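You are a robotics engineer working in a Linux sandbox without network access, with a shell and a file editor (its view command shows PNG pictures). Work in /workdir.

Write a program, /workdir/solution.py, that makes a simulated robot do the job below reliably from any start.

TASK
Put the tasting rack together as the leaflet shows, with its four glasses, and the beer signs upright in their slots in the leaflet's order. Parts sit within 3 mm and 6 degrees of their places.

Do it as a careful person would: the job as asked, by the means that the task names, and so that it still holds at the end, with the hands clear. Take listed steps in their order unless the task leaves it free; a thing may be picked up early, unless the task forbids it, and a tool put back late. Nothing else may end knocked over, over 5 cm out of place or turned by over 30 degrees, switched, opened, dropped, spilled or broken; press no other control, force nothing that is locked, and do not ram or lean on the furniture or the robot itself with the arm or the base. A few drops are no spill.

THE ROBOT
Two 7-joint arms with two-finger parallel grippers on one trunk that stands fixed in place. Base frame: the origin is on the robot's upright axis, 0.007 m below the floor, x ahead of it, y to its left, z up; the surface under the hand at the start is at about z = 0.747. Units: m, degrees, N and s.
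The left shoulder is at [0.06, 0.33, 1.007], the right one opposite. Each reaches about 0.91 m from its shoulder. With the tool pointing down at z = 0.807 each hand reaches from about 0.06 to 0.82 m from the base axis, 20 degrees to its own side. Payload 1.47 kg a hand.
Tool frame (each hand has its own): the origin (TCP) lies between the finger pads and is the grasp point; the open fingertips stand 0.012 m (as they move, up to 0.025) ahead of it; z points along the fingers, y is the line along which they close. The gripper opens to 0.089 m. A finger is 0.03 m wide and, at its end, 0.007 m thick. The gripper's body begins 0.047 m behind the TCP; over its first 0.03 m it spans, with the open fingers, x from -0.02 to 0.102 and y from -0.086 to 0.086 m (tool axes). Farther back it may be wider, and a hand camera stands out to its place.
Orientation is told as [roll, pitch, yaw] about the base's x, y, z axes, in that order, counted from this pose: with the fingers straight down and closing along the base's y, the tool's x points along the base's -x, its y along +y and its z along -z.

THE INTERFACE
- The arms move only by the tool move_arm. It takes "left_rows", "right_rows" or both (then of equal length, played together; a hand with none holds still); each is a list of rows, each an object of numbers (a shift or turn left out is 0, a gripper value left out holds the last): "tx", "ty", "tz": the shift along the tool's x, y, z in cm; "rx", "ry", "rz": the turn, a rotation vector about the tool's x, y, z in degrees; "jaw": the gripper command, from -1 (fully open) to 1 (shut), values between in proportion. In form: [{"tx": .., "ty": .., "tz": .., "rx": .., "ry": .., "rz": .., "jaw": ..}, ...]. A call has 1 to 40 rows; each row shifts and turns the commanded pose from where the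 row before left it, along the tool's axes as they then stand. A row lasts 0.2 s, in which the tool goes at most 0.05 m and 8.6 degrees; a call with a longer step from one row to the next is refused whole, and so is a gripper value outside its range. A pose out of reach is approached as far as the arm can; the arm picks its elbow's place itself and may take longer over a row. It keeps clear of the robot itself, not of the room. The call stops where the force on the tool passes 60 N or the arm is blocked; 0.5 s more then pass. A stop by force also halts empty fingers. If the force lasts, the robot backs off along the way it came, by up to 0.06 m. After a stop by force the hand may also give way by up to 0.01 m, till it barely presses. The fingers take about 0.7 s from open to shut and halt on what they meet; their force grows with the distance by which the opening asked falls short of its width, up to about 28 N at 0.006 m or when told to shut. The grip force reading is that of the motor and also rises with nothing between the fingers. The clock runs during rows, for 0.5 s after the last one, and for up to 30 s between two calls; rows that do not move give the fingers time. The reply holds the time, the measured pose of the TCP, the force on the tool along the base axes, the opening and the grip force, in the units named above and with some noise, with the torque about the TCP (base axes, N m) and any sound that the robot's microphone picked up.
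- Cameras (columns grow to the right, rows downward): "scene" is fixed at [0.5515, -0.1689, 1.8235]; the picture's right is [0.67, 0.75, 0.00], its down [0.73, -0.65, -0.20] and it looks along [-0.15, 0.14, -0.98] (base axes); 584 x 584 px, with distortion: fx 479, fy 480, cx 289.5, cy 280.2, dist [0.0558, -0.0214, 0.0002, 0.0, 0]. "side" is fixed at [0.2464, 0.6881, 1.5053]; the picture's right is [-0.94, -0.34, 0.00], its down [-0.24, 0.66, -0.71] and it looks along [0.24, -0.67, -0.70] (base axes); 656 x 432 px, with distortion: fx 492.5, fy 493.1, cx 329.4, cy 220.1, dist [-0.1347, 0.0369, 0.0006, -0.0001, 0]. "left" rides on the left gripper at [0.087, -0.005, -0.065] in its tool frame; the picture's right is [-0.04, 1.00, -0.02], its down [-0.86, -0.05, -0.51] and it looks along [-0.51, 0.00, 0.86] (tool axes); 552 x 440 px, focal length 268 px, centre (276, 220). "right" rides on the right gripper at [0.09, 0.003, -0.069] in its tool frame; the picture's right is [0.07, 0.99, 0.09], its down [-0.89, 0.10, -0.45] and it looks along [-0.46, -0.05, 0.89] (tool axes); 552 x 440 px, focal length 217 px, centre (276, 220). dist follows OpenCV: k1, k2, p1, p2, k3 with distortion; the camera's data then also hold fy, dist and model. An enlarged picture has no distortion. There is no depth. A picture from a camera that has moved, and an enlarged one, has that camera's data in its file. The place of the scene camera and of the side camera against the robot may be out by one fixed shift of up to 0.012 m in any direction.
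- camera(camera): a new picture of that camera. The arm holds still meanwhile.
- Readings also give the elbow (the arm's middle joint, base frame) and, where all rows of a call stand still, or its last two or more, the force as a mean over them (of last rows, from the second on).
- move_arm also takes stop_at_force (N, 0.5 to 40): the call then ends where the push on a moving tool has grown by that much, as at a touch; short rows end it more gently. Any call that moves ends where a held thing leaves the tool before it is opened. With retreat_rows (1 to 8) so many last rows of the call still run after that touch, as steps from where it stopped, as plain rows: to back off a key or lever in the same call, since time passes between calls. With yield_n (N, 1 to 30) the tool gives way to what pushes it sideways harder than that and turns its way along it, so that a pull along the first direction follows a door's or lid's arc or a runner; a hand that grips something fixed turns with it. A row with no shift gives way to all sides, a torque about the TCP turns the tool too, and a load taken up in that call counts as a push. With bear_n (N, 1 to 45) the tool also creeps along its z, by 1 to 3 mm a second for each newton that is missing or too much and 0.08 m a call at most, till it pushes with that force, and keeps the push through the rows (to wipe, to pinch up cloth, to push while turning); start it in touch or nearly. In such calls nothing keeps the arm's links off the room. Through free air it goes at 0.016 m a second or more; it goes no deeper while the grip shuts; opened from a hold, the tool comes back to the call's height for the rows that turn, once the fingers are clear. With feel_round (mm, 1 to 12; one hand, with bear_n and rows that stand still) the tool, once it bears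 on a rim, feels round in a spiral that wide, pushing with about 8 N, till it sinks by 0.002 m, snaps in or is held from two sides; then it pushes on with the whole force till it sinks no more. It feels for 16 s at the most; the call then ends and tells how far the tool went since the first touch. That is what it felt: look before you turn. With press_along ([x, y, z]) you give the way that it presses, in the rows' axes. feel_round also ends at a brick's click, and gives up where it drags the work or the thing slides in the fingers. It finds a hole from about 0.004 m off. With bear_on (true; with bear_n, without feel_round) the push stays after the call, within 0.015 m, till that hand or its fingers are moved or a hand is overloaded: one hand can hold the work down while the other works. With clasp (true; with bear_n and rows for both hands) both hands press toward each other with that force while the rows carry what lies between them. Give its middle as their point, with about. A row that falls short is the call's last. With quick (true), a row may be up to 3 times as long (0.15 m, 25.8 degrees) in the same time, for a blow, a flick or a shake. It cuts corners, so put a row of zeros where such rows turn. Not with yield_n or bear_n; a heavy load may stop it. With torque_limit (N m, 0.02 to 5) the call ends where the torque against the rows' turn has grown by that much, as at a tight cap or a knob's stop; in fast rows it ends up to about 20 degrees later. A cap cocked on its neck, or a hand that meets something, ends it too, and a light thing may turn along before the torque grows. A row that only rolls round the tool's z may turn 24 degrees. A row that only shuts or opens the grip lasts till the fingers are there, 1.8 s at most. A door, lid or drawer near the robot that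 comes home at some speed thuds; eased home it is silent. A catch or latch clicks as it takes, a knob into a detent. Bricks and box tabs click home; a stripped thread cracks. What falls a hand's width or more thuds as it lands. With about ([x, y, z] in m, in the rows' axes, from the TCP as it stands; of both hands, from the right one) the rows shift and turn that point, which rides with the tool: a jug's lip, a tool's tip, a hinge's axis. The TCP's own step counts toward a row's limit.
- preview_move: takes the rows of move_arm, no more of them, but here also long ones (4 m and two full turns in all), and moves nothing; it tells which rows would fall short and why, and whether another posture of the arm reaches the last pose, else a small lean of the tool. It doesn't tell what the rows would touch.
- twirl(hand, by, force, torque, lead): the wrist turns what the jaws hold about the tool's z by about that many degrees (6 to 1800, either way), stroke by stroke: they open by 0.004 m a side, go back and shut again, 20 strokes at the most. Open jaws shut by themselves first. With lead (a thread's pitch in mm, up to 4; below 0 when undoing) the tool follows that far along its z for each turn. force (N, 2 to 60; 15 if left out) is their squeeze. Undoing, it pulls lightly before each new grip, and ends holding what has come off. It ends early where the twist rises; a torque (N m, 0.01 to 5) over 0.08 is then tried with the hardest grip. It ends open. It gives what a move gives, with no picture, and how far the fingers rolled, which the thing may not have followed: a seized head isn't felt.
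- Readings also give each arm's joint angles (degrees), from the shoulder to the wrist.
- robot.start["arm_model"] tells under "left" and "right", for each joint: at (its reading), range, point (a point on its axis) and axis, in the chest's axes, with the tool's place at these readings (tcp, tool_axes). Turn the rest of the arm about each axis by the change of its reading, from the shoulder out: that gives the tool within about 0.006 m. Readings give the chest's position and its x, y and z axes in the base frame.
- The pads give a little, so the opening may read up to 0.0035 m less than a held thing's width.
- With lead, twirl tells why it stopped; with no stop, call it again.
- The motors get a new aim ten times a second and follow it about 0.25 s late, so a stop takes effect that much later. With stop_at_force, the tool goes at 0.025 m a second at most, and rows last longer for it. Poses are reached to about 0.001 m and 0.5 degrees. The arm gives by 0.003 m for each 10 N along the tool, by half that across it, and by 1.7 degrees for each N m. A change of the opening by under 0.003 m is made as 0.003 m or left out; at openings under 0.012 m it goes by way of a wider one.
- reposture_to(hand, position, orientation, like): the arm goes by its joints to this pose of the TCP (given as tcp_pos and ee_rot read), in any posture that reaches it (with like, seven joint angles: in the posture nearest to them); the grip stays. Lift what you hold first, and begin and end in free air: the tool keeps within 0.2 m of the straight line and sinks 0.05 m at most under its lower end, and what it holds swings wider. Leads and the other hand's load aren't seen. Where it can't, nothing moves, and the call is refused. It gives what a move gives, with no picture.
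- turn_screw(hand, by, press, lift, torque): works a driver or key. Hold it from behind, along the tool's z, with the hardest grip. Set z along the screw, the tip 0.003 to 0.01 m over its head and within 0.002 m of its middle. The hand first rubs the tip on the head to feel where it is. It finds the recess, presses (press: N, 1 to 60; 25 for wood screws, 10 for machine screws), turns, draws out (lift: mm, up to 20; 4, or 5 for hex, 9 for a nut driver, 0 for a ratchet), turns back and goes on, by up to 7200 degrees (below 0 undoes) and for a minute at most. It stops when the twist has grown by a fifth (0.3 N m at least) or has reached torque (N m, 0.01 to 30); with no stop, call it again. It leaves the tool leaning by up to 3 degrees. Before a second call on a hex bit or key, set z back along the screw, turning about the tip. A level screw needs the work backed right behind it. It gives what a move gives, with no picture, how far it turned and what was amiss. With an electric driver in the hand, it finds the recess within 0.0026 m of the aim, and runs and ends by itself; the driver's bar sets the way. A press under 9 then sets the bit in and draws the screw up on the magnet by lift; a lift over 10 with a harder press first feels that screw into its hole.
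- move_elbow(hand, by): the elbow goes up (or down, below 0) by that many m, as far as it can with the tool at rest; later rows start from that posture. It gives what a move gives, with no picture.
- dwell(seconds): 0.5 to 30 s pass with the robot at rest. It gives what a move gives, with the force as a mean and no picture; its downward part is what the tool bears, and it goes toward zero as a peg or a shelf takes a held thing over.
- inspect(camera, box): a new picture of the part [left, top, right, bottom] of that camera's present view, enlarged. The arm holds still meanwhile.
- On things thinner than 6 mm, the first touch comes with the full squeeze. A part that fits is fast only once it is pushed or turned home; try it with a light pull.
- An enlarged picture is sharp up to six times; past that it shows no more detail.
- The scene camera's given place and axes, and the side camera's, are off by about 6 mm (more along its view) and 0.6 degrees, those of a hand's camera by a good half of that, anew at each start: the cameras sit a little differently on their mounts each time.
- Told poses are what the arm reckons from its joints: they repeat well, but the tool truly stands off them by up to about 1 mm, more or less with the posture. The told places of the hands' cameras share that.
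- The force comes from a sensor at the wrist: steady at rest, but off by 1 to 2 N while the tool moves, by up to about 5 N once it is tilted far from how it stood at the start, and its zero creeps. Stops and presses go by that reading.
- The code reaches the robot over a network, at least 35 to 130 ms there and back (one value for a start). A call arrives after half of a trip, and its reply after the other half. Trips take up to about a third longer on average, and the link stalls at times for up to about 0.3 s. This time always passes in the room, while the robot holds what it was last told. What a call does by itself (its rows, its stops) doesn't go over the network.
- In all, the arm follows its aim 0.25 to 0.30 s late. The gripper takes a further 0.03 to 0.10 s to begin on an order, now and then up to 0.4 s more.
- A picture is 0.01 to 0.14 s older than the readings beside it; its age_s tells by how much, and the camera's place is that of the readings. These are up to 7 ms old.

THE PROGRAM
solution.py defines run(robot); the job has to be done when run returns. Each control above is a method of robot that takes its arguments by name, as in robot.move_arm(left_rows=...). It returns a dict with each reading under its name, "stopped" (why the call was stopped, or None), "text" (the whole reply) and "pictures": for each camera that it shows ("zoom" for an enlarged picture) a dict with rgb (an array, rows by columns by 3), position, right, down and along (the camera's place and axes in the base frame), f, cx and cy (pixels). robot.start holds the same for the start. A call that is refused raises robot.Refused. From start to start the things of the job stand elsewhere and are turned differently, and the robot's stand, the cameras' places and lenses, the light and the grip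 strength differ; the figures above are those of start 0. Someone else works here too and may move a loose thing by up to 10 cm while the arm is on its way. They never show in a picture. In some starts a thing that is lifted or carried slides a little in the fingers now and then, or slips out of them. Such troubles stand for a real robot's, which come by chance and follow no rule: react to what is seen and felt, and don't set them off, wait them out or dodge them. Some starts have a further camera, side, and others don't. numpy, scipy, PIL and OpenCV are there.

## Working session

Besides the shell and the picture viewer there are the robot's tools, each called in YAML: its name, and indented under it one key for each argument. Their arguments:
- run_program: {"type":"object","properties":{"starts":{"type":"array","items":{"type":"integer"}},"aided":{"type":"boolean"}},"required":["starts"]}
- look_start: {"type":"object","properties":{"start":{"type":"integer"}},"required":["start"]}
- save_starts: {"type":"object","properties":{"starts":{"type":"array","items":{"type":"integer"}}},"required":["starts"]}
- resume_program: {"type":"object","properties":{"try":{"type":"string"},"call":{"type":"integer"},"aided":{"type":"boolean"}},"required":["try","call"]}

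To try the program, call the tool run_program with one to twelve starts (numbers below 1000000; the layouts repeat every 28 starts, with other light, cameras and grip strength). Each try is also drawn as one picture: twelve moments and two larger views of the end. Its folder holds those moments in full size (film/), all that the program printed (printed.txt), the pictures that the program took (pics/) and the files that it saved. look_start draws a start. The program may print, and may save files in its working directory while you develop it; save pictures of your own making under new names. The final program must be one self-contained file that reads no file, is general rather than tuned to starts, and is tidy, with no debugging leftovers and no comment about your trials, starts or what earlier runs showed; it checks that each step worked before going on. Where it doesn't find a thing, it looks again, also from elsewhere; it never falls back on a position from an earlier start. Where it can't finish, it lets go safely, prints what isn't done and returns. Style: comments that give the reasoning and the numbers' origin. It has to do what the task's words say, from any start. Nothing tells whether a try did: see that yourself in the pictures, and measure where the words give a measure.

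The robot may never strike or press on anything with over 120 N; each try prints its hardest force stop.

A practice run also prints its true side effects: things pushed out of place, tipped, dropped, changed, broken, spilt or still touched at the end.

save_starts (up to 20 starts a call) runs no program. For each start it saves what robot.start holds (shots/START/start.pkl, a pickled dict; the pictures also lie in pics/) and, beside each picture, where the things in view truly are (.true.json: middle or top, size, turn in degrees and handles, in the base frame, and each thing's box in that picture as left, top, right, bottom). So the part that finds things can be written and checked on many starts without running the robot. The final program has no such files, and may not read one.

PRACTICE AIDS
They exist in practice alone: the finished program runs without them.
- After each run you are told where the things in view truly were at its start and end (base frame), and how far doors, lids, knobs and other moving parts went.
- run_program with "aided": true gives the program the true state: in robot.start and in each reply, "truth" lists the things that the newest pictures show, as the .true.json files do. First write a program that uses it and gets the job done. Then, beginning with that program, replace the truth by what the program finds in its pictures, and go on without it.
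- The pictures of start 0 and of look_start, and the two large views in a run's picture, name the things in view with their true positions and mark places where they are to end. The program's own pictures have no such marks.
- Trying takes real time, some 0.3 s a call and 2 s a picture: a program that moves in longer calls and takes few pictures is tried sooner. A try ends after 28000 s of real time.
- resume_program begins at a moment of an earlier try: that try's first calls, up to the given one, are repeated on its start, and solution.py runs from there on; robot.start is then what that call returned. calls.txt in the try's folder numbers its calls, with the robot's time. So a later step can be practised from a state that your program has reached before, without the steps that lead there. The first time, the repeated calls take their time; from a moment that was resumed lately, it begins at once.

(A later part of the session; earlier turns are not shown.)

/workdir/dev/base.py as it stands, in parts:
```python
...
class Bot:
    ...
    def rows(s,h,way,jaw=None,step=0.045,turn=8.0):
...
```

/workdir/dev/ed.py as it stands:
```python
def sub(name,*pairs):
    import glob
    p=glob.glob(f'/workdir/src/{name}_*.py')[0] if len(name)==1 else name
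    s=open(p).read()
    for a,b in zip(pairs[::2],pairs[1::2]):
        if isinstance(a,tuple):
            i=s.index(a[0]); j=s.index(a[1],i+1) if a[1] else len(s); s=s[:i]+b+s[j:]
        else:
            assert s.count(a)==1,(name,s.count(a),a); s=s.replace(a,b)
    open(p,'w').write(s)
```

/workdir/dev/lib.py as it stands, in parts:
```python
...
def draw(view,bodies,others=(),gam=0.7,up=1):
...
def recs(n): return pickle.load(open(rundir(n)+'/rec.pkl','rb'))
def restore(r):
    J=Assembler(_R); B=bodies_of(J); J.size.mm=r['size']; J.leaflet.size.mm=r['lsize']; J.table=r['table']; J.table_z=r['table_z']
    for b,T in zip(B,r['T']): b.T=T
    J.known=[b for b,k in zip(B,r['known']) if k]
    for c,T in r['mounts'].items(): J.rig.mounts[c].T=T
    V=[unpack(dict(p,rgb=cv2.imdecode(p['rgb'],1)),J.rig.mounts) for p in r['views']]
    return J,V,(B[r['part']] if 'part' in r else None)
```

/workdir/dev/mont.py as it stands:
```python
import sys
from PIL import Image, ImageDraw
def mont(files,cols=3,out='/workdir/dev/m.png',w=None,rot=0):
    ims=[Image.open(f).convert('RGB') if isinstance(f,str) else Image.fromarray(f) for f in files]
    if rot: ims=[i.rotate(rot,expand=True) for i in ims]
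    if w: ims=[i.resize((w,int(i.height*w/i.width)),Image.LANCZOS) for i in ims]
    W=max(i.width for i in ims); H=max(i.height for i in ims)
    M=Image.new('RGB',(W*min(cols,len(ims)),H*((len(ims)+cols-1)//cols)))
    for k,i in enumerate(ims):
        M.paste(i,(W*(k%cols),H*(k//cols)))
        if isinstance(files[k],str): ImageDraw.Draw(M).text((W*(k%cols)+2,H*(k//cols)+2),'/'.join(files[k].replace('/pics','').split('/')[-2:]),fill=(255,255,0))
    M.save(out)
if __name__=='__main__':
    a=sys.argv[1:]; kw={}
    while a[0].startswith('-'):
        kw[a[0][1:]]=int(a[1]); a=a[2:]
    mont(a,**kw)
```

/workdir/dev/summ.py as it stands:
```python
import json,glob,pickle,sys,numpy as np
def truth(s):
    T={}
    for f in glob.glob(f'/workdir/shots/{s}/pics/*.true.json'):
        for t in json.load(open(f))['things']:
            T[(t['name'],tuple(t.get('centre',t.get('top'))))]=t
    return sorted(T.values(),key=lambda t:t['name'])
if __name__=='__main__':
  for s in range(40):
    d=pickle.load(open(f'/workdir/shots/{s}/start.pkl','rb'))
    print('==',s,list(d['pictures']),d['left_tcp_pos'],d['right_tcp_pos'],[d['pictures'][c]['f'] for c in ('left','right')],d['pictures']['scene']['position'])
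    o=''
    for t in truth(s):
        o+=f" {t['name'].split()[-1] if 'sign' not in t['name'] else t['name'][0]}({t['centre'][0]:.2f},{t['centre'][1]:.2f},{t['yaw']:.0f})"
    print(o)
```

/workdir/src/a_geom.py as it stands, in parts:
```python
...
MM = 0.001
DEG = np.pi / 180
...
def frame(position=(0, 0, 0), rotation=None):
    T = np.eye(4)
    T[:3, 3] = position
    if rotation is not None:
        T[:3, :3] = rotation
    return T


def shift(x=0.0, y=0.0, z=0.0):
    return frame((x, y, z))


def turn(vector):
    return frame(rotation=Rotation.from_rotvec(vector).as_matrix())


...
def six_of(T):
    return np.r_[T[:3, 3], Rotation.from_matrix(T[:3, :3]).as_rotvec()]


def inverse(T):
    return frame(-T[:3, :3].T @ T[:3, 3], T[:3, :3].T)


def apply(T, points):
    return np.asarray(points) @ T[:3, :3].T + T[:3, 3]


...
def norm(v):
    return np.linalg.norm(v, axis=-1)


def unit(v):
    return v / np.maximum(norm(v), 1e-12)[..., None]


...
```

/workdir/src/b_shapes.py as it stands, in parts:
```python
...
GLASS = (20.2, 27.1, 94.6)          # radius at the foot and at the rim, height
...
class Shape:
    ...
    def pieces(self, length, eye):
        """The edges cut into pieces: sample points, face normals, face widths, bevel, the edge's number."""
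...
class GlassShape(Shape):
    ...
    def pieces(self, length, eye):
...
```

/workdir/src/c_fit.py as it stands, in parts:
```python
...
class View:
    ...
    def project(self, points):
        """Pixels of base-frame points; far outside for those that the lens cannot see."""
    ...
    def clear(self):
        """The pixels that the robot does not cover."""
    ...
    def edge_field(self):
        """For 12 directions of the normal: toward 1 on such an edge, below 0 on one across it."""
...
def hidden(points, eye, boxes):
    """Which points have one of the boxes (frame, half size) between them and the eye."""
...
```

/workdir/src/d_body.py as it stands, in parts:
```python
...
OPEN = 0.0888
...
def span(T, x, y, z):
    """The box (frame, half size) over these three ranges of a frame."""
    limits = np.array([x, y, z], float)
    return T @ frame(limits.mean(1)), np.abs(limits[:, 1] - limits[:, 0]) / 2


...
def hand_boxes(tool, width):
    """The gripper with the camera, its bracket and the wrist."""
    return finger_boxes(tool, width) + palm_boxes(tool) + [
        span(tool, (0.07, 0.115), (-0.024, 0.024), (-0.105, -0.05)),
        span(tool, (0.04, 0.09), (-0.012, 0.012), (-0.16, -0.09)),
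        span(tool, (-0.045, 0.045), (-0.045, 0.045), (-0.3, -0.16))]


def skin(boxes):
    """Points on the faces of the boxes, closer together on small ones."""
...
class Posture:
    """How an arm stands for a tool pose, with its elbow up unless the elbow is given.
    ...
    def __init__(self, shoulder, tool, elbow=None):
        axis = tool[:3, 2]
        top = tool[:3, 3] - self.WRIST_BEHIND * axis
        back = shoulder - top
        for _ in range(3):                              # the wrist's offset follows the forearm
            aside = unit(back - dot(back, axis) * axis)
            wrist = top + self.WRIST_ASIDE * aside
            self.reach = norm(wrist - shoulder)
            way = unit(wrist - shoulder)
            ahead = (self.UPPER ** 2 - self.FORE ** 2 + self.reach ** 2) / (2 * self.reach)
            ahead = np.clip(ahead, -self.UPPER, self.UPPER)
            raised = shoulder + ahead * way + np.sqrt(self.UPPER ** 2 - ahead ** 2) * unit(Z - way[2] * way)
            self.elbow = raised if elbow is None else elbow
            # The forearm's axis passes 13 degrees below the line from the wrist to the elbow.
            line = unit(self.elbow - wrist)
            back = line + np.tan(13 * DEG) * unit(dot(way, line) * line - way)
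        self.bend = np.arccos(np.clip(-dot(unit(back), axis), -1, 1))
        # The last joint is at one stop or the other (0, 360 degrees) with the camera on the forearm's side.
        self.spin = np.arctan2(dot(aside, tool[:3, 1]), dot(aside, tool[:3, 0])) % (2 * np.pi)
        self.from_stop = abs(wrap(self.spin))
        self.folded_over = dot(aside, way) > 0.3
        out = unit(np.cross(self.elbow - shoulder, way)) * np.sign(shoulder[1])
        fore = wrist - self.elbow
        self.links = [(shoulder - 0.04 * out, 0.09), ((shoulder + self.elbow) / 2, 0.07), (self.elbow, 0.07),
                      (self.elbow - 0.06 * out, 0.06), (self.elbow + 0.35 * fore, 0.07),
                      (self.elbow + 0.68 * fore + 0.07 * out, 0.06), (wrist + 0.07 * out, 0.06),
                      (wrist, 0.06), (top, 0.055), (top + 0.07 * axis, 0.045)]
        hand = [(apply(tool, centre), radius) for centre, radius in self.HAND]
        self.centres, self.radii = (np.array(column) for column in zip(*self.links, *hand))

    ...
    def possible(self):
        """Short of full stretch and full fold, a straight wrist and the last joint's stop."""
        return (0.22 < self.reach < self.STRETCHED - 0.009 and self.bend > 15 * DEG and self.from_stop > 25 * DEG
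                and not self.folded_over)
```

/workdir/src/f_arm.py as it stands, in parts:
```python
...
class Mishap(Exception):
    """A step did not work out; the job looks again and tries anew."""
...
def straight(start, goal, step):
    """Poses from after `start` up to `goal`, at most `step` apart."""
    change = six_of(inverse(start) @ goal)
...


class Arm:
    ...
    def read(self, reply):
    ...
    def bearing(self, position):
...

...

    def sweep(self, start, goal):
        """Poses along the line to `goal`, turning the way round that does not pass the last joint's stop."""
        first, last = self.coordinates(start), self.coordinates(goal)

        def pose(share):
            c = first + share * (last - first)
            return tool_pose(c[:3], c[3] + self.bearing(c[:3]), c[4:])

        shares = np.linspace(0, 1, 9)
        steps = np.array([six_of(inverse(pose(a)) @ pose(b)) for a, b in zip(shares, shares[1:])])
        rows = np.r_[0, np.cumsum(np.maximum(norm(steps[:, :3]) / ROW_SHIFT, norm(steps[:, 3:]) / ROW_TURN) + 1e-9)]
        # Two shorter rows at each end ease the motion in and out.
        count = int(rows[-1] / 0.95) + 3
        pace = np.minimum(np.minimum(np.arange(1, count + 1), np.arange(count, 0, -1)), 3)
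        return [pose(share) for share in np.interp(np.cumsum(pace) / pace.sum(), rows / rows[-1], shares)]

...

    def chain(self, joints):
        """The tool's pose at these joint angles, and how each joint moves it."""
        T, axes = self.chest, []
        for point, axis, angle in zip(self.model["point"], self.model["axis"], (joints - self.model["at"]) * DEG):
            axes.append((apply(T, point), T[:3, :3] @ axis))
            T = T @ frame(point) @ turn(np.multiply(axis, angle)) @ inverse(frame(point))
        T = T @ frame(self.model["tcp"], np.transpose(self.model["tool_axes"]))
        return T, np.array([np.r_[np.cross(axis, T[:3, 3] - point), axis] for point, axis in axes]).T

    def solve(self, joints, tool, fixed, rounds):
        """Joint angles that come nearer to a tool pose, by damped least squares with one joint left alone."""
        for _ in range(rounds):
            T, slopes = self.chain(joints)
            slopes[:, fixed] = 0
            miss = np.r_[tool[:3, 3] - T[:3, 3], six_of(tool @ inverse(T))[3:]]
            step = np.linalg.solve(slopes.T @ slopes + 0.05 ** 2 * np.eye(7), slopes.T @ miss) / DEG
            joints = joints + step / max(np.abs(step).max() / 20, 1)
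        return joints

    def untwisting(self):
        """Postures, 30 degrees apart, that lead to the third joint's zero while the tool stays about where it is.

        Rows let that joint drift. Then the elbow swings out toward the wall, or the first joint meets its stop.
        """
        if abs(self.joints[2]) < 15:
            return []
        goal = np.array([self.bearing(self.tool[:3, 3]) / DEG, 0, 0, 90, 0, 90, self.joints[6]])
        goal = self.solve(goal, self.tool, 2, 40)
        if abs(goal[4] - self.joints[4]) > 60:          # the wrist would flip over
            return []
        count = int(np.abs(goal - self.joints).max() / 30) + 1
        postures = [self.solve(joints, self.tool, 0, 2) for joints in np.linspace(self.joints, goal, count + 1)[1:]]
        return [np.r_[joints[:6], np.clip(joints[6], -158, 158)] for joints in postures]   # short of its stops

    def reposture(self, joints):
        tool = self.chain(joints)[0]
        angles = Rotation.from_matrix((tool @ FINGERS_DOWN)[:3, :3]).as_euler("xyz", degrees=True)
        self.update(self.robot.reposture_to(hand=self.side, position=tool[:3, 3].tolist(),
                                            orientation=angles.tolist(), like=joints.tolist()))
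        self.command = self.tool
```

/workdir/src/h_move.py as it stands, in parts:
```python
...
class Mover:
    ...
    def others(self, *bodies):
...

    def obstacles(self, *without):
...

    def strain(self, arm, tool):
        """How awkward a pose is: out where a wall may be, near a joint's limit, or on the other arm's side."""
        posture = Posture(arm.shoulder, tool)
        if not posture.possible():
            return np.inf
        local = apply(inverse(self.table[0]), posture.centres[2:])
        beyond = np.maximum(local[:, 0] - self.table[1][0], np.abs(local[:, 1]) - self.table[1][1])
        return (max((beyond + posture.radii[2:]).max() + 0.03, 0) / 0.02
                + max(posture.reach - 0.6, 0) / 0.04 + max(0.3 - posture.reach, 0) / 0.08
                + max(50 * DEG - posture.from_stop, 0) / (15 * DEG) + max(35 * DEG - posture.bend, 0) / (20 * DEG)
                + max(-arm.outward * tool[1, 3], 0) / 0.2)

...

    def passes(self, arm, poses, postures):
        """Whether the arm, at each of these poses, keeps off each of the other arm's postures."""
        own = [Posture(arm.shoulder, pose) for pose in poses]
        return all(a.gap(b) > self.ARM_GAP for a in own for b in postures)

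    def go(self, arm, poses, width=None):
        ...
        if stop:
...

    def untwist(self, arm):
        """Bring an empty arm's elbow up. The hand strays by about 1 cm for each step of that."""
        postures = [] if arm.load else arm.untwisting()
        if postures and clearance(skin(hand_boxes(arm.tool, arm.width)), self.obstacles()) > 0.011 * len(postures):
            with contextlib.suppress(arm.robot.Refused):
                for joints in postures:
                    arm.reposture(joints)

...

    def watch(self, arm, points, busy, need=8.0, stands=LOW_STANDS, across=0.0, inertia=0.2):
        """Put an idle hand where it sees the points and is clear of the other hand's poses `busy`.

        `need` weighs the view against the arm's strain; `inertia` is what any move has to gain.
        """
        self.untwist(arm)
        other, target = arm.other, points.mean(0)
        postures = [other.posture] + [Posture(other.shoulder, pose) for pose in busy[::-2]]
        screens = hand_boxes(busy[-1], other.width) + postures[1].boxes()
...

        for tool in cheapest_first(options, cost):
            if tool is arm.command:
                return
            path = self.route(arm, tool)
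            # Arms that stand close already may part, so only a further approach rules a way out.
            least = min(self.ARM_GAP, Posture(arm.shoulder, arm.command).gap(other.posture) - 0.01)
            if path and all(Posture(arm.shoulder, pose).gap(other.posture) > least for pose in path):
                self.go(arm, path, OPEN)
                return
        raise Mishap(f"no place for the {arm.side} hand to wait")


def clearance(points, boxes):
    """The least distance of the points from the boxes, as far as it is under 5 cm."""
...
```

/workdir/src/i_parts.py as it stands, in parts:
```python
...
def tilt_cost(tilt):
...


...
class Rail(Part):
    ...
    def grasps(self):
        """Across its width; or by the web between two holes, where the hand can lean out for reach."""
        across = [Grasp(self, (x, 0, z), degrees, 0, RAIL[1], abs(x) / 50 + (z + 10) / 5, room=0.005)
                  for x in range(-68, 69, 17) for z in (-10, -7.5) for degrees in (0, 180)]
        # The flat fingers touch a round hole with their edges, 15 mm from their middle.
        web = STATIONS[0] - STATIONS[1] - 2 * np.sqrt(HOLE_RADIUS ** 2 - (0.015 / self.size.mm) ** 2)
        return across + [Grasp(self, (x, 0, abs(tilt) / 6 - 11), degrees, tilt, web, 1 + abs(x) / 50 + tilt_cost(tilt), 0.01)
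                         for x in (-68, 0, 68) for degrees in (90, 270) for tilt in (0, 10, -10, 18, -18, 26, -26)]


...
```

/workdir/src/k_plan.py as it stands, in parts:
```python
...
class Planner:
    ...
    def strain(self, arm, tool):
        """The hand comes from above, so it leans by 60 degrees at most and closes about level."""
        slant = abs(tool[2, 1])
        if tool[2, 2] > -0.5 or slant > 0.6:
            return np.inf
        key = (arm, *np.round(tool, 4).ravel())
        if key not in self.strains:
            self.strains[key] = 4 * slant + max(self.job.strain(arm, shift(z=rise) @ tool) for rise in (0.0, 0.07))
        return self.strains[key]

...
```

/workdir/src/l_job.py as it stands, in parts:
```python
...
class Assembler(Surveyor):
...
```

View /workdir/runs/017_start6/film.png

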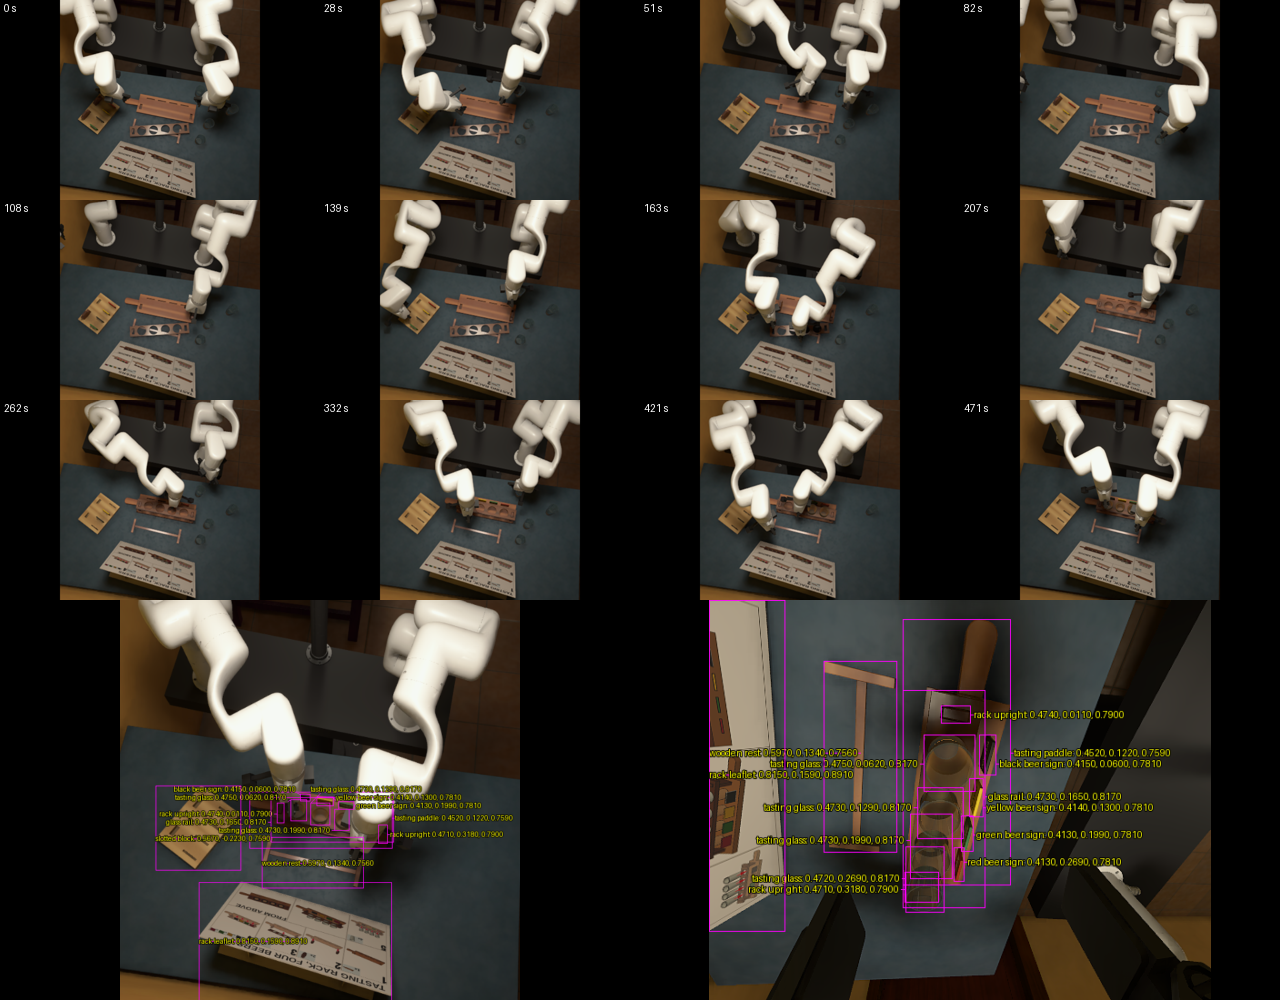

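```bash
cd /workdir && mkdir -p bak/src2 && cp src/*.py bak/src2/ && python3 - <<'E'
exec(open('dev/lib.py').read())
J=Assembler(_R)
for a in J.arms:
    print(a.side,a.posture.elbow,apply(a.chest,a.model['point']),a.model['range'])
E
grep -n "blocked" runs/017_start23/log.txt | cut -c1-330 | head
```

```text
left [0.0469 0.3561 1.3029] [[0.06   0.33   1.0069]
 [0.06   0.33   1.0069]
 [0.0075 0.3866 1.2895]
 [0.0474 0.3555 1.3032]
 [0.3221 0.138  1.3266]
 [0.3221 0.138  1.3266]
 [0.3813 0.0903 1.2295]] [[-175.0, 175.0], [-116.0, 118.0], [-175.0, 175.0], [-3.0, 181.0], [-175.0, 175.0], [-95.0, 178.0], [-175.0, 175.0]]
right [ 0.039  -0.4491  1.2789] [[ 0.0604 -0.33    1.0069]
 [ 0.0604 -0.33    1.0069]
 [-0.0056 -0.4672  1.2572]
 [ 0.0388 -0.4493  1.2788]
 [ 0.3409 -0.2703  1.281 ]
 [ 0.3409 -0.2703  1.281 ]
 [ 0.4034 -0.227   1.184 ]] [[-175.0, 175.0], [-116.0, 118.0], [-175.0, 175.0], [-3.0, 181.0], [-175.0, 175.0], [-95.0, 178.0], [-175.0, 175.0]]
192: 267   516     r 9 [ 0.349 -0.191  0.955] e [-27.2 -14.    1.7] w88.8 F [ 0.1 -0.3 -0.2] M [0.03, 0.01, -0.02] spin 67 elb 14 edge 31 j3 -5 gap 400  stopped in row 8 (right hand): the arm was blocked (forearm on somethi 
193: 267   516 MISHAP the right arm stopped: stopped in row 8 (right hand): the arm was blocked (forearm on something outside); the commanded pose is now the measured one
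270: 393   686     r 15 [ 0.316 -0.253  1.018] e [  20.1 -101.9   -1.5] w88.8 F [-0.6 -0.1 -0.1] M [-0.01, -0.11, -0.02] spin 191 elb -2 edge 44 j3 0 gap 75  stopped in row 4 (right hand): the arm was blocked; the commanded pose 
271: 393   686 MISHAP the right arm stopped: stopped in row 4 (right hand): the arm was blocked; the commanded pose is now the measured one
284: 416   707     r 16 [ 0.334 -0.264  0.986] e [27.8 24.  30.8] w88.8 F [-0.4 -0.1 -0.3] M [-0.01, -0.08, -0.01] spin 149 elb 8 edge 44 j3 -2 gap 44  stopped in row 11 (right hand): the arm was blocked (forearm on someth 
285: 416   707 MISHAP the right arm stopped: stopped in row 11 (right hand): the arm was blocked (forearm on something outside); the commanded pose is now the measured one
290: 427   718     r 18 [ 0.331 -0.245  0.98 ] e [-96.1  17.1 -23.8] w88.8 F [-0.6 -0.1 -0.3] M [-0.01, -0.12, -0.01] spin 165 elb 0 edge 44 j3 -0 gap 137  stopped in row 6 (right hand): the arm was blocked (forearm on somethi 
291: 427   718 MISHAP the right arm stopped: stopped in row 6 (right hand): the arm was blocked (forearm on something outside); the commanded pose is now the measured one
296: 440   727     r 15 [ 0.328 -0.225  0.975] e [-76.1  14.1 -18.9] w88.8 F [-0.7 -0.1 -0.3] M [-0.03, -0.13, 0.0] spin 182 elb -6 edge 43 j3 2 gap 95  stopped in row 6 (right hand): the arm was blocked (forearm on somethi 
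297: 440   727 MISHAP the right arm stopped: stopped in row 6 (right hand): the arm was blocked (forearm on something outside); the commanded pose is now the measured one
```

```bash
cd /workdir && python3 - <<'E'
exec(open('dev/ed.py').read())
sub('d','''                      (self.elbow - 0.06 * out, 0.06), (self.elbow + 0.35 * fore, 0.07),
''','''                      (self.elbow - 0.06 * out, 0.06), (self.elbow + 0.06 * out, 0.06),
                      (self.elbow + 0.3 * fore + 0.06 * out, 0.06), (self.elbow + 0.35 * fore, 0.07),
''')
sub('f',('    def chain(self, joints):','    def reposture(self'),'''    def chain(self, joints):
        """The tool's pose at these joint angles, and each joint's axis (a point and a direction)."""
        T, axes = self.chest, []
        for point, axis, angle in zip(self.model["point"], self.model["axis"], (joints - self.model["at"]) * DEG):
            axes.append((apply(T, point), T[:3, :3] @ axis))
            T = T @ frame(point) @ turn(np.multiply(axis, angle)) @ frame(np.negative(point))
        return T @ frame(self.model["tcp"], np.transpose(self.model["tool_axes"])), np.array(axes)

    def solve(self, joints, tool, rounds, fixed=()):
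        """Joint angles that come nearer to a tool pose by the least change, with the `fixed` ones left alone."""
        for _ in range(rounds):
            T, axes = self.chain(joints)
            slopes = np.c_[np.cross(axes[:, 1], T[:3, 3] - axes[:, 0]), axes[:, 1]].T
            slopes[:, fixed] = 0
            miss = np.r_[tool[:3, 3] - T[:3, 3], six_of(tool @ inverse(T))[3:]]
            step = np.linalg.solve(slopes.T @ slopes + 0.05 ** 2 * np.eye(7), slopes.T @ miss) / DEG
            joints = joints + step / max(np.abs(step).max() / 20, 1)
        return joints

    def foresee(self, poses):
        """The postures along a path. Rows change the joints as little as they can, and so let the elbow drift."""
        joints = self.joints
        for pose in poses:
            joints = self.solve(joints, pose, 2)
            yield Posture(self.shoulder, pose, self.chain(joints)[1][3, 0])

    def untwisting(self, tolerated):
        """Joint angles, 30 degrees apart, that bring the elbow up while the tool stays about where it is.

        The elbow is up with the third joint at zero. Far off that, it swings out or the first joint meets its stop.
        """
        if abs(self.joints[2]) < tolerated:
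            return []
        goal = np.array([self.bearing(self.tool[:3, 3]) / DEG, 0, 0, 90, 0, 90, self.joints[6]])
        goal = self.solve(goal, self.tool, 40, [2])
        if abs(goal[4] - self.joints[4]) > 60:          # the wrist would flip over
            return []
        count = int(np.abs(goal - self.joints).max() / 30) + 1
        postures = [self.solve(joints, self.tool, 2, [0]) for joints in np.linspace(self.joints, goal, count + 1)[1:]]
        return [np.r_[joints[:6], np.clip(joints[6], -158, 158)] for joints in postures]   # short of its stops

''')
sub('h',('    def strain(self, arm, tool):','    def passes('),'''    def wall_room(self, posture):
        """How far the arm's moving links stay inside the table's far and side edges, where walls may stand."""
        local = apply(inverse(self.table[0]), posture.centres[2:])
        inside = np.minimum(self.table[1][0] - local[:, 0], self.table[1][1] - np.abs(local[:, 1]))
        return (inside - posture.radii[2:]).min()

    def strain(self, arm, tool):
        """How awkward a pose is: near a wall, near a joint's limit, or on the other arm's side."""
        posture = Posture(arm.shoulder, tool)
        if not posture.possible():
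            return np.inf
        room = self.wall_room(posture)
        return (max(0.025 - room, 0) / 0.02 + 30 * (room < 0.003)
                + max(posture.reach - 0.6, 0) / 0.04 + max(0.3 - posture.reach, 0) / 0.08
                + max(50 * DEG - posture.from_stop, 0) / (15 * DEG) + max(35 * DEG - posture.bend, 0) / (20 * DEG)
                + max(-arm.outward * tool[1, 3], 0) / 0.2)

    def raised(self, arm, tool, height):
        """A pose lifted to this height, and drawn toward the shoulder as far as the arm's reach then demands."""
        if height < tool[2, 3] + MM:
            return tool
        tool, inward = shift(z=height - tool[2, 3]) @ tool, unit((arm.shoulder - tool[:3, 3]) * (1, 1, 0))
        for _ in range(3):
            tool = frame(inward * max(Posture(arm.shoulder, tool).reach + 0.004 - Posture.STRETCHED, 0)) @ tool
        return tool

    def route(self, arm, goal):
        """Up, across and down to `goal`, just high enough to clear everything; None if no height does."""
        start = arm.command
        bulk = skin(hand_boxes(np.eye(4), arm.width) + (arm.load.bulk(arm.in_hand) if arm.load else []))
        boxes = self.obstacles(arm.load)
        # A loose glass may have been moved since it was seen, so its surroundings are avoided where reach allows.
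        around = [span(frame(body.T[:3, 3]), (-0.13, 0.13), (-0.13, 0.13), (0, GLASS[2] * body.size.mm))
                  for body in self.others(arm.load) if body.name == "glass" and not body.seat]

        def climb_is_free(low, high):
            """Straight up is how the hand got there. On a slant, it must not come nearer to anything."""
            least = min(clearance(apply(low, bulk), boxes) - MM, 0.008)
            return norm(high[:2, 3] - low[:2, 3]) < MM or all(
                clearance(apply(pose, bulk), boxes) > least for pose in straight(low, high, 0.01))

        # The way bows away from the trunk where the elbow would else fold back into a wall.
        for bow, avoided, rise in itertools.product((0, 0.08, 0.16), (boxes + around, boxes), np.arange(0, 0.3, 0.02)):
            up, over = (self.raised(arm, T, min(start[2, 3], goal[2, 3]) + rise) for T in (start, goal))
            across = arm.sweep(up, over, bow)
            # The margin covers half the distance between two rows.
            if not all(clearance(apply(pose, bulk), avoided) > 0.023 for pose in [up] + across[::-1]):
                continue
            postures = [Posture(arm.shoulder, pose) for pose in (start, goal, up, *across)]
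            rooms = [self.wall_room(posture) for posture in postures]
            if (min(rooms) > min(*rooms[:2], 0.003) - 0.003 and climb_is_free(start, up) and climb_is_free(goal, over)
                    and all(posture.reach < Posture.STRETCHED + 0.005 for posture in postures[2:])):
                return ([] if up is start else arm.sweep(start, up)) + across + (
                    [goal] if over is goal else arm.sweep(over, goal))
        return None

''',('    def untwist(self, arm):','    def watch('),'''    def untwist(self, arm, tolerated=15):
        """Bring an arm's elbow up. The hand strays by about 1 cm for each step of that."""
        postures = arm.untwisting(tolerated)
        bulk = skin(hand_boxes(arm.tool, arm.width) + (arm.load.bulk() if arm.load else []))
        if postures and clearance(bulk, self.obstacles(arm.load)) > 0.011 * len(postures):
            with contextlib.suppress(arm.robot.Refused):
                for joints in postures:
                    arm.reposture(joints)

    def roam(self, arm, path, width):
        """Follow a free path, with a halt to bring the elbow up wherever it would drift too near a wall."""
        while path:
            drifted = (k for k, (pose, posture) in enumerate(zip(path, arm.foresee(path)))
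                       if self.wall_room(posture) < min(self.wall_room(Posture(arm.shoulder, pose)) - 0.006, 0.01))
            count = max(next(drifted, len(path)), 1)
            self.go(arm, path[:count], width)
            path = path[count:]
            if path:
                self.untwist(arm, tolerated=2)

    def travel(self, arm, goal, width=None):
        """Bring a hand to `goal`; the other one makes way first if it has to."""
        if not arm.load:
            self.untwist(arm)
        path = self.route(arm, goal)
        if path is None:
            raise Mishap(f"no free way for the {arm.side} hand")
        if not self.passes(arm, path[::-2], [arm.other.posture]):
            self.watch(arm.other, goal[None, :3, 3], path, need=0.0)
        self.roam(arm, path, width)

''','''                self.go(arm, path, OPEN)
                return
''','''                self.roam(arm, path, OPEN)
                return
''')
sub('f','''    def sweep(self, start, goal):
        """Poses along the line to `goal`, turning the way round that does not pass the last joint's stop."""''','''    def sweep(self, start, goal, bow=0.0):
        """Poses on the way to `goal`, bowed forward by `bow`. They turn so as not to pass the last joint's stop."""''',
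'''            c = first + share * (last - first)
''','''            c = first + share * (last - first)
            c[0] += 4 * share * (1 - share) * bow
''')
sub('k','for rise in (0.0, 0.07))','for rise in (0.0, 0.06))')
sub('i','degrees, tilt, web, 1 + abs(x) / 50 + tilt_cost(tilt), 0.01)','degrees, tilt, web, 1 + abs(x) / 50 + (tilt / 15) ** 2, 0.01)')
E
cat dev/t8.py; cat dev/v.py
```

```text
# offline planner test with truth
exec(open('/workdir/dev/lib.py').read())
class R: Refused=Exception
def world(s):
    r=R(); r.start=pickle.load(open(f'/workdir/shots/{s}/start.pkl','rb')); TR=truth(s)
    J=Assembler(r); V=list(J.rig.first.values()); J.first_look(V); mm=J.size.mm; z=J.table_z
    def get(n): return [t for t in TR if n in t['name']]
    U=np.array([t['centre'][:2] for t in get('upright')]); S={t['name'].split()[0]:np.array(t['centre'][:2]) for t in get('sign')}
    if len(U)<2 or len(S)<4 or len(get('tasting glass'))<4 or not get('rail'): return None
    sm=np.mean(list(S.values()),0); d=unit(U.mean(0)-sm)
    J.block.T=flat([*(sm+d*36*mm),z+18.4*mm],np.arctan2(d[1],d[0])); J.known+=[J.block,*J.carry_along(J.block)]
    J.signs=[min(J.signs,key=lambda p:norm(p.T[:2,3]-S[c])) for c in ('black','yellow','green','red')]
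    t=get('rail')[0]; J.rail.T=flat([*t['centre'][:2],t['centre'][2]+6.1*mm],t['yaw']*DEG)
    for g,t in zip(J.glasses,get('tasting glass')): g.T=shift(*t['centre'][:2],z)
    J.known+=[J.rail,*J.glasses]
    return J
def fake(J,out):
    def install(part,seat,lost=False):
        for k in range(4):
            try: leg=Planner(J,part,collections.Counter()).first_leg(seat)
            except Mishap: out.append(part.name[0].upper()+'!!!'); part.T=seat.T; part.seat=seat; return
            part.T=leg.seat.T; part.seat=leg.seat if leg.seat.holder else None
            out.append('%s%s%s:%.1f%s'%(part.name[0],leg.arm.side[0].upper(),'%d/%d'%(leg.grasp.width/MM,leg.grasp.kind[1]) if leg.grasp.cost>0.45 else '',leg.cost,'' if part.sits_in(seat) else '>'+(leg.seat.holder.name if leg.seat.holder else 'table%d'%(lean_of(part.T)/DEG))))
            if part.sits_in(seat): return
    J.install=install
if __name__=='__main__':
  for s in range(int(sys.argv[1]),int(sys.argv[2])):
    J=world(s); t0=time.time()
    if J is None: print(s,'incomplete truth'); continue
    out=[]; fake(J,out); J.assemble(); print(s,' '.join(out),'%.0fs'%(time.time()-t0),flush=True)
exec(open('/workdir/dev/lib.py').read())
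R=recs(sys.argv[1]); ims=[]
for i in map(int,sys.argv[2:]):
    J,V,p=restore(R[i]); T=p.T
    if 'prior' in R[i]: print(i,J.settle(V,p,p.T,np.minimum(R[i]['prior'][0],CLOSE),*R[i]['prior']),mmdeg(inverse(T)@p.T))
    print([(v.cam,support([v],p,J.known)) for v in V])
    ims+=[draw(v,list({p,J.paddle,J.block}),J.known) for v in V]
mont(ims,cols=2)
```

```bash
cd /workdir && cat > dev/t11.py <<'E'
exec(open('/workdir/dev/lib.py').read())
def strange_edges(view, bodies):
    known, eye = (~view.clear()).astype(np.uint8), view.T[:3, 3]
    solids = [box for body in bodies for box in body.solids()]
    for body in bodies:
        taps = apply(body.T, body.shape.pieces(8, apply(inverse(body.T), eye) / body.size.mm)[0] * body.size.mm)
        pixels = view.project(taps)
        shown = ~hidden(taps[:, 2], eye, solids) & (pixels > -1e3).all((1, 2))
        cv2.polylines(known, np.rint(pixels[shown]).astype(np.int32), False, 1, 7)
    return view.edge_field() * (known == 0)
if __name__=='__main__':
    R=recs('17_23'); J,V,p=restore(R[17]); ims=[]
    for v in V:
        f=strange_edges(v,J.others(J.rest)); ims+=[draw(v,[]),np.repeat((np.clip(f.max(0),0,1)*255).astype(np.uint8)[...,None],3,2)]
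    mont(ims,cols=2)
E
python3 dev/t11.py
```

```text
(no output)
```

View /workdir/dev/m.png

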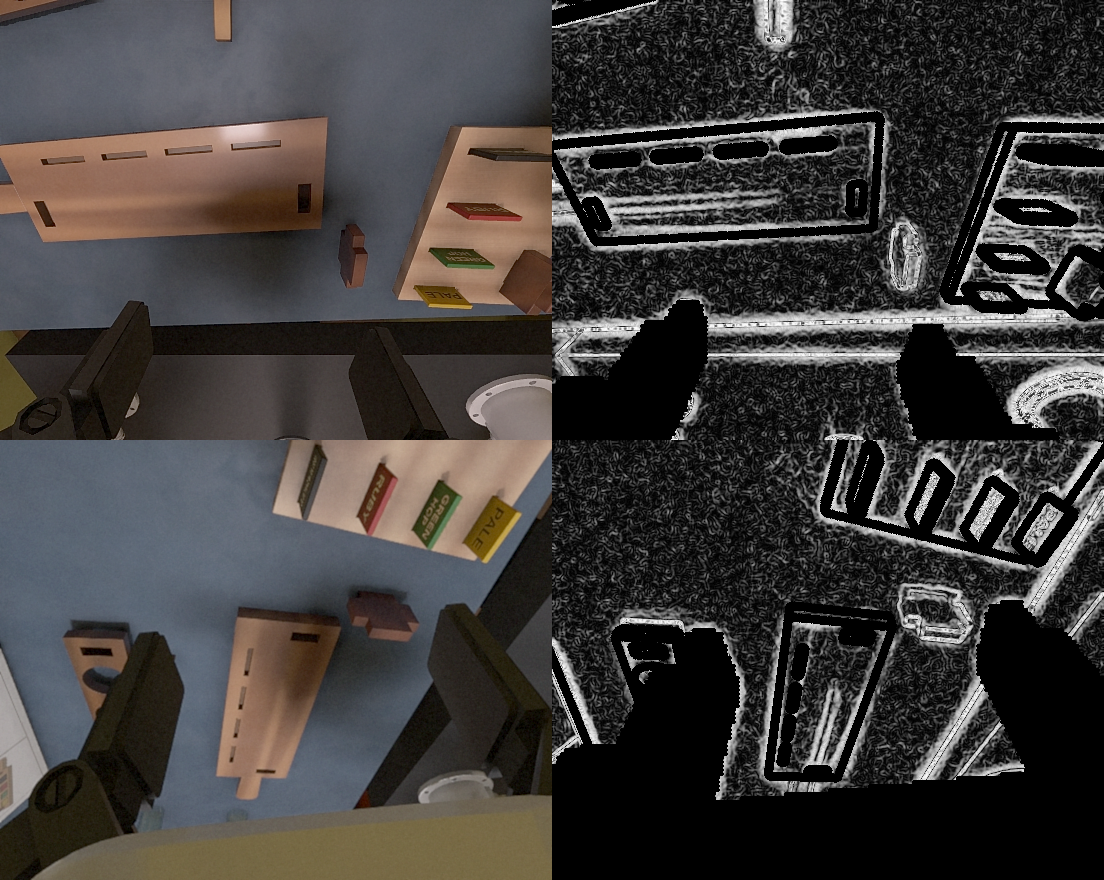

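```bash
cd /workdir && cat > dev/t11.py <<'E'
exec(open('/workdir/dev/lib.py').read())
def sharp_field(view):
    def slopes(blur):
        dx, dy = (cv2.Sobel(cv2.GaussianBlur(view.smooth, (0, 0), blur), -1, *order) for order in ((1, 0), (0, 1)))
        return np.array([norm(dx * np.cos(a) + dy * np.sin(a)) for a in np.arange(12) * np.pi / 12], np.float32)
    fine = slopes(0.9)
    sharp = np.maximum(fine - slopes(4), 0)
    # direction selectivity
    sharp = sharp ** 2 / (sharp ** 2 + (3 * np.median(fine[:, ::3, ::3])) ** 2 + 1e-6)
    return sharp * (fine / (fine.max(0)+1e-6)) ** 8
def strange_edges(view, bodies):
    known, eye = (~view.clear()).astype(np.uint8), view.T[:3, 3]
    solids = [box for body in bodies for box in body.solids()]
    for body in bodies:
        taps = apply(body.T, body.shape.pieces(8, apply(inverse(body.T), eye) / body.size.mm)[0] * body.size.mm)
        pixels = view.project(taps)
        shown = ~hidden(taps[:, 2], eye, solids) & (pixels > -1e3).all((1, 2))
        cv2.polylines(known, np.rint(pixels[shown]).astype(np.int32), False, 1, 7)
    return sharp_field(view) * (known == 0)
if __name__=='__main__':
    R=recs('17_23'); J,V,p=restore(R[17]); ims=[]
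    for v in V:
        f=strange_edges(v,J.others(J.rest)); ims+=[np.repeat((np.clip(f.max(0),0,1)*255).astype(np.uint8)[...,None],3,2)]
    J,V,p=restore(R[3])
    for v in V[3::2]:
        f=strange_edges(v,J.others(J.rest)); ims+=[np.repeat((np.clip(f.max(0),0,1)*255).astype(np.uint8)[...,None],3,2)]
    mont(ims,cols=2)
E
python3 dev/t11.py
```

```text
(no output)
```

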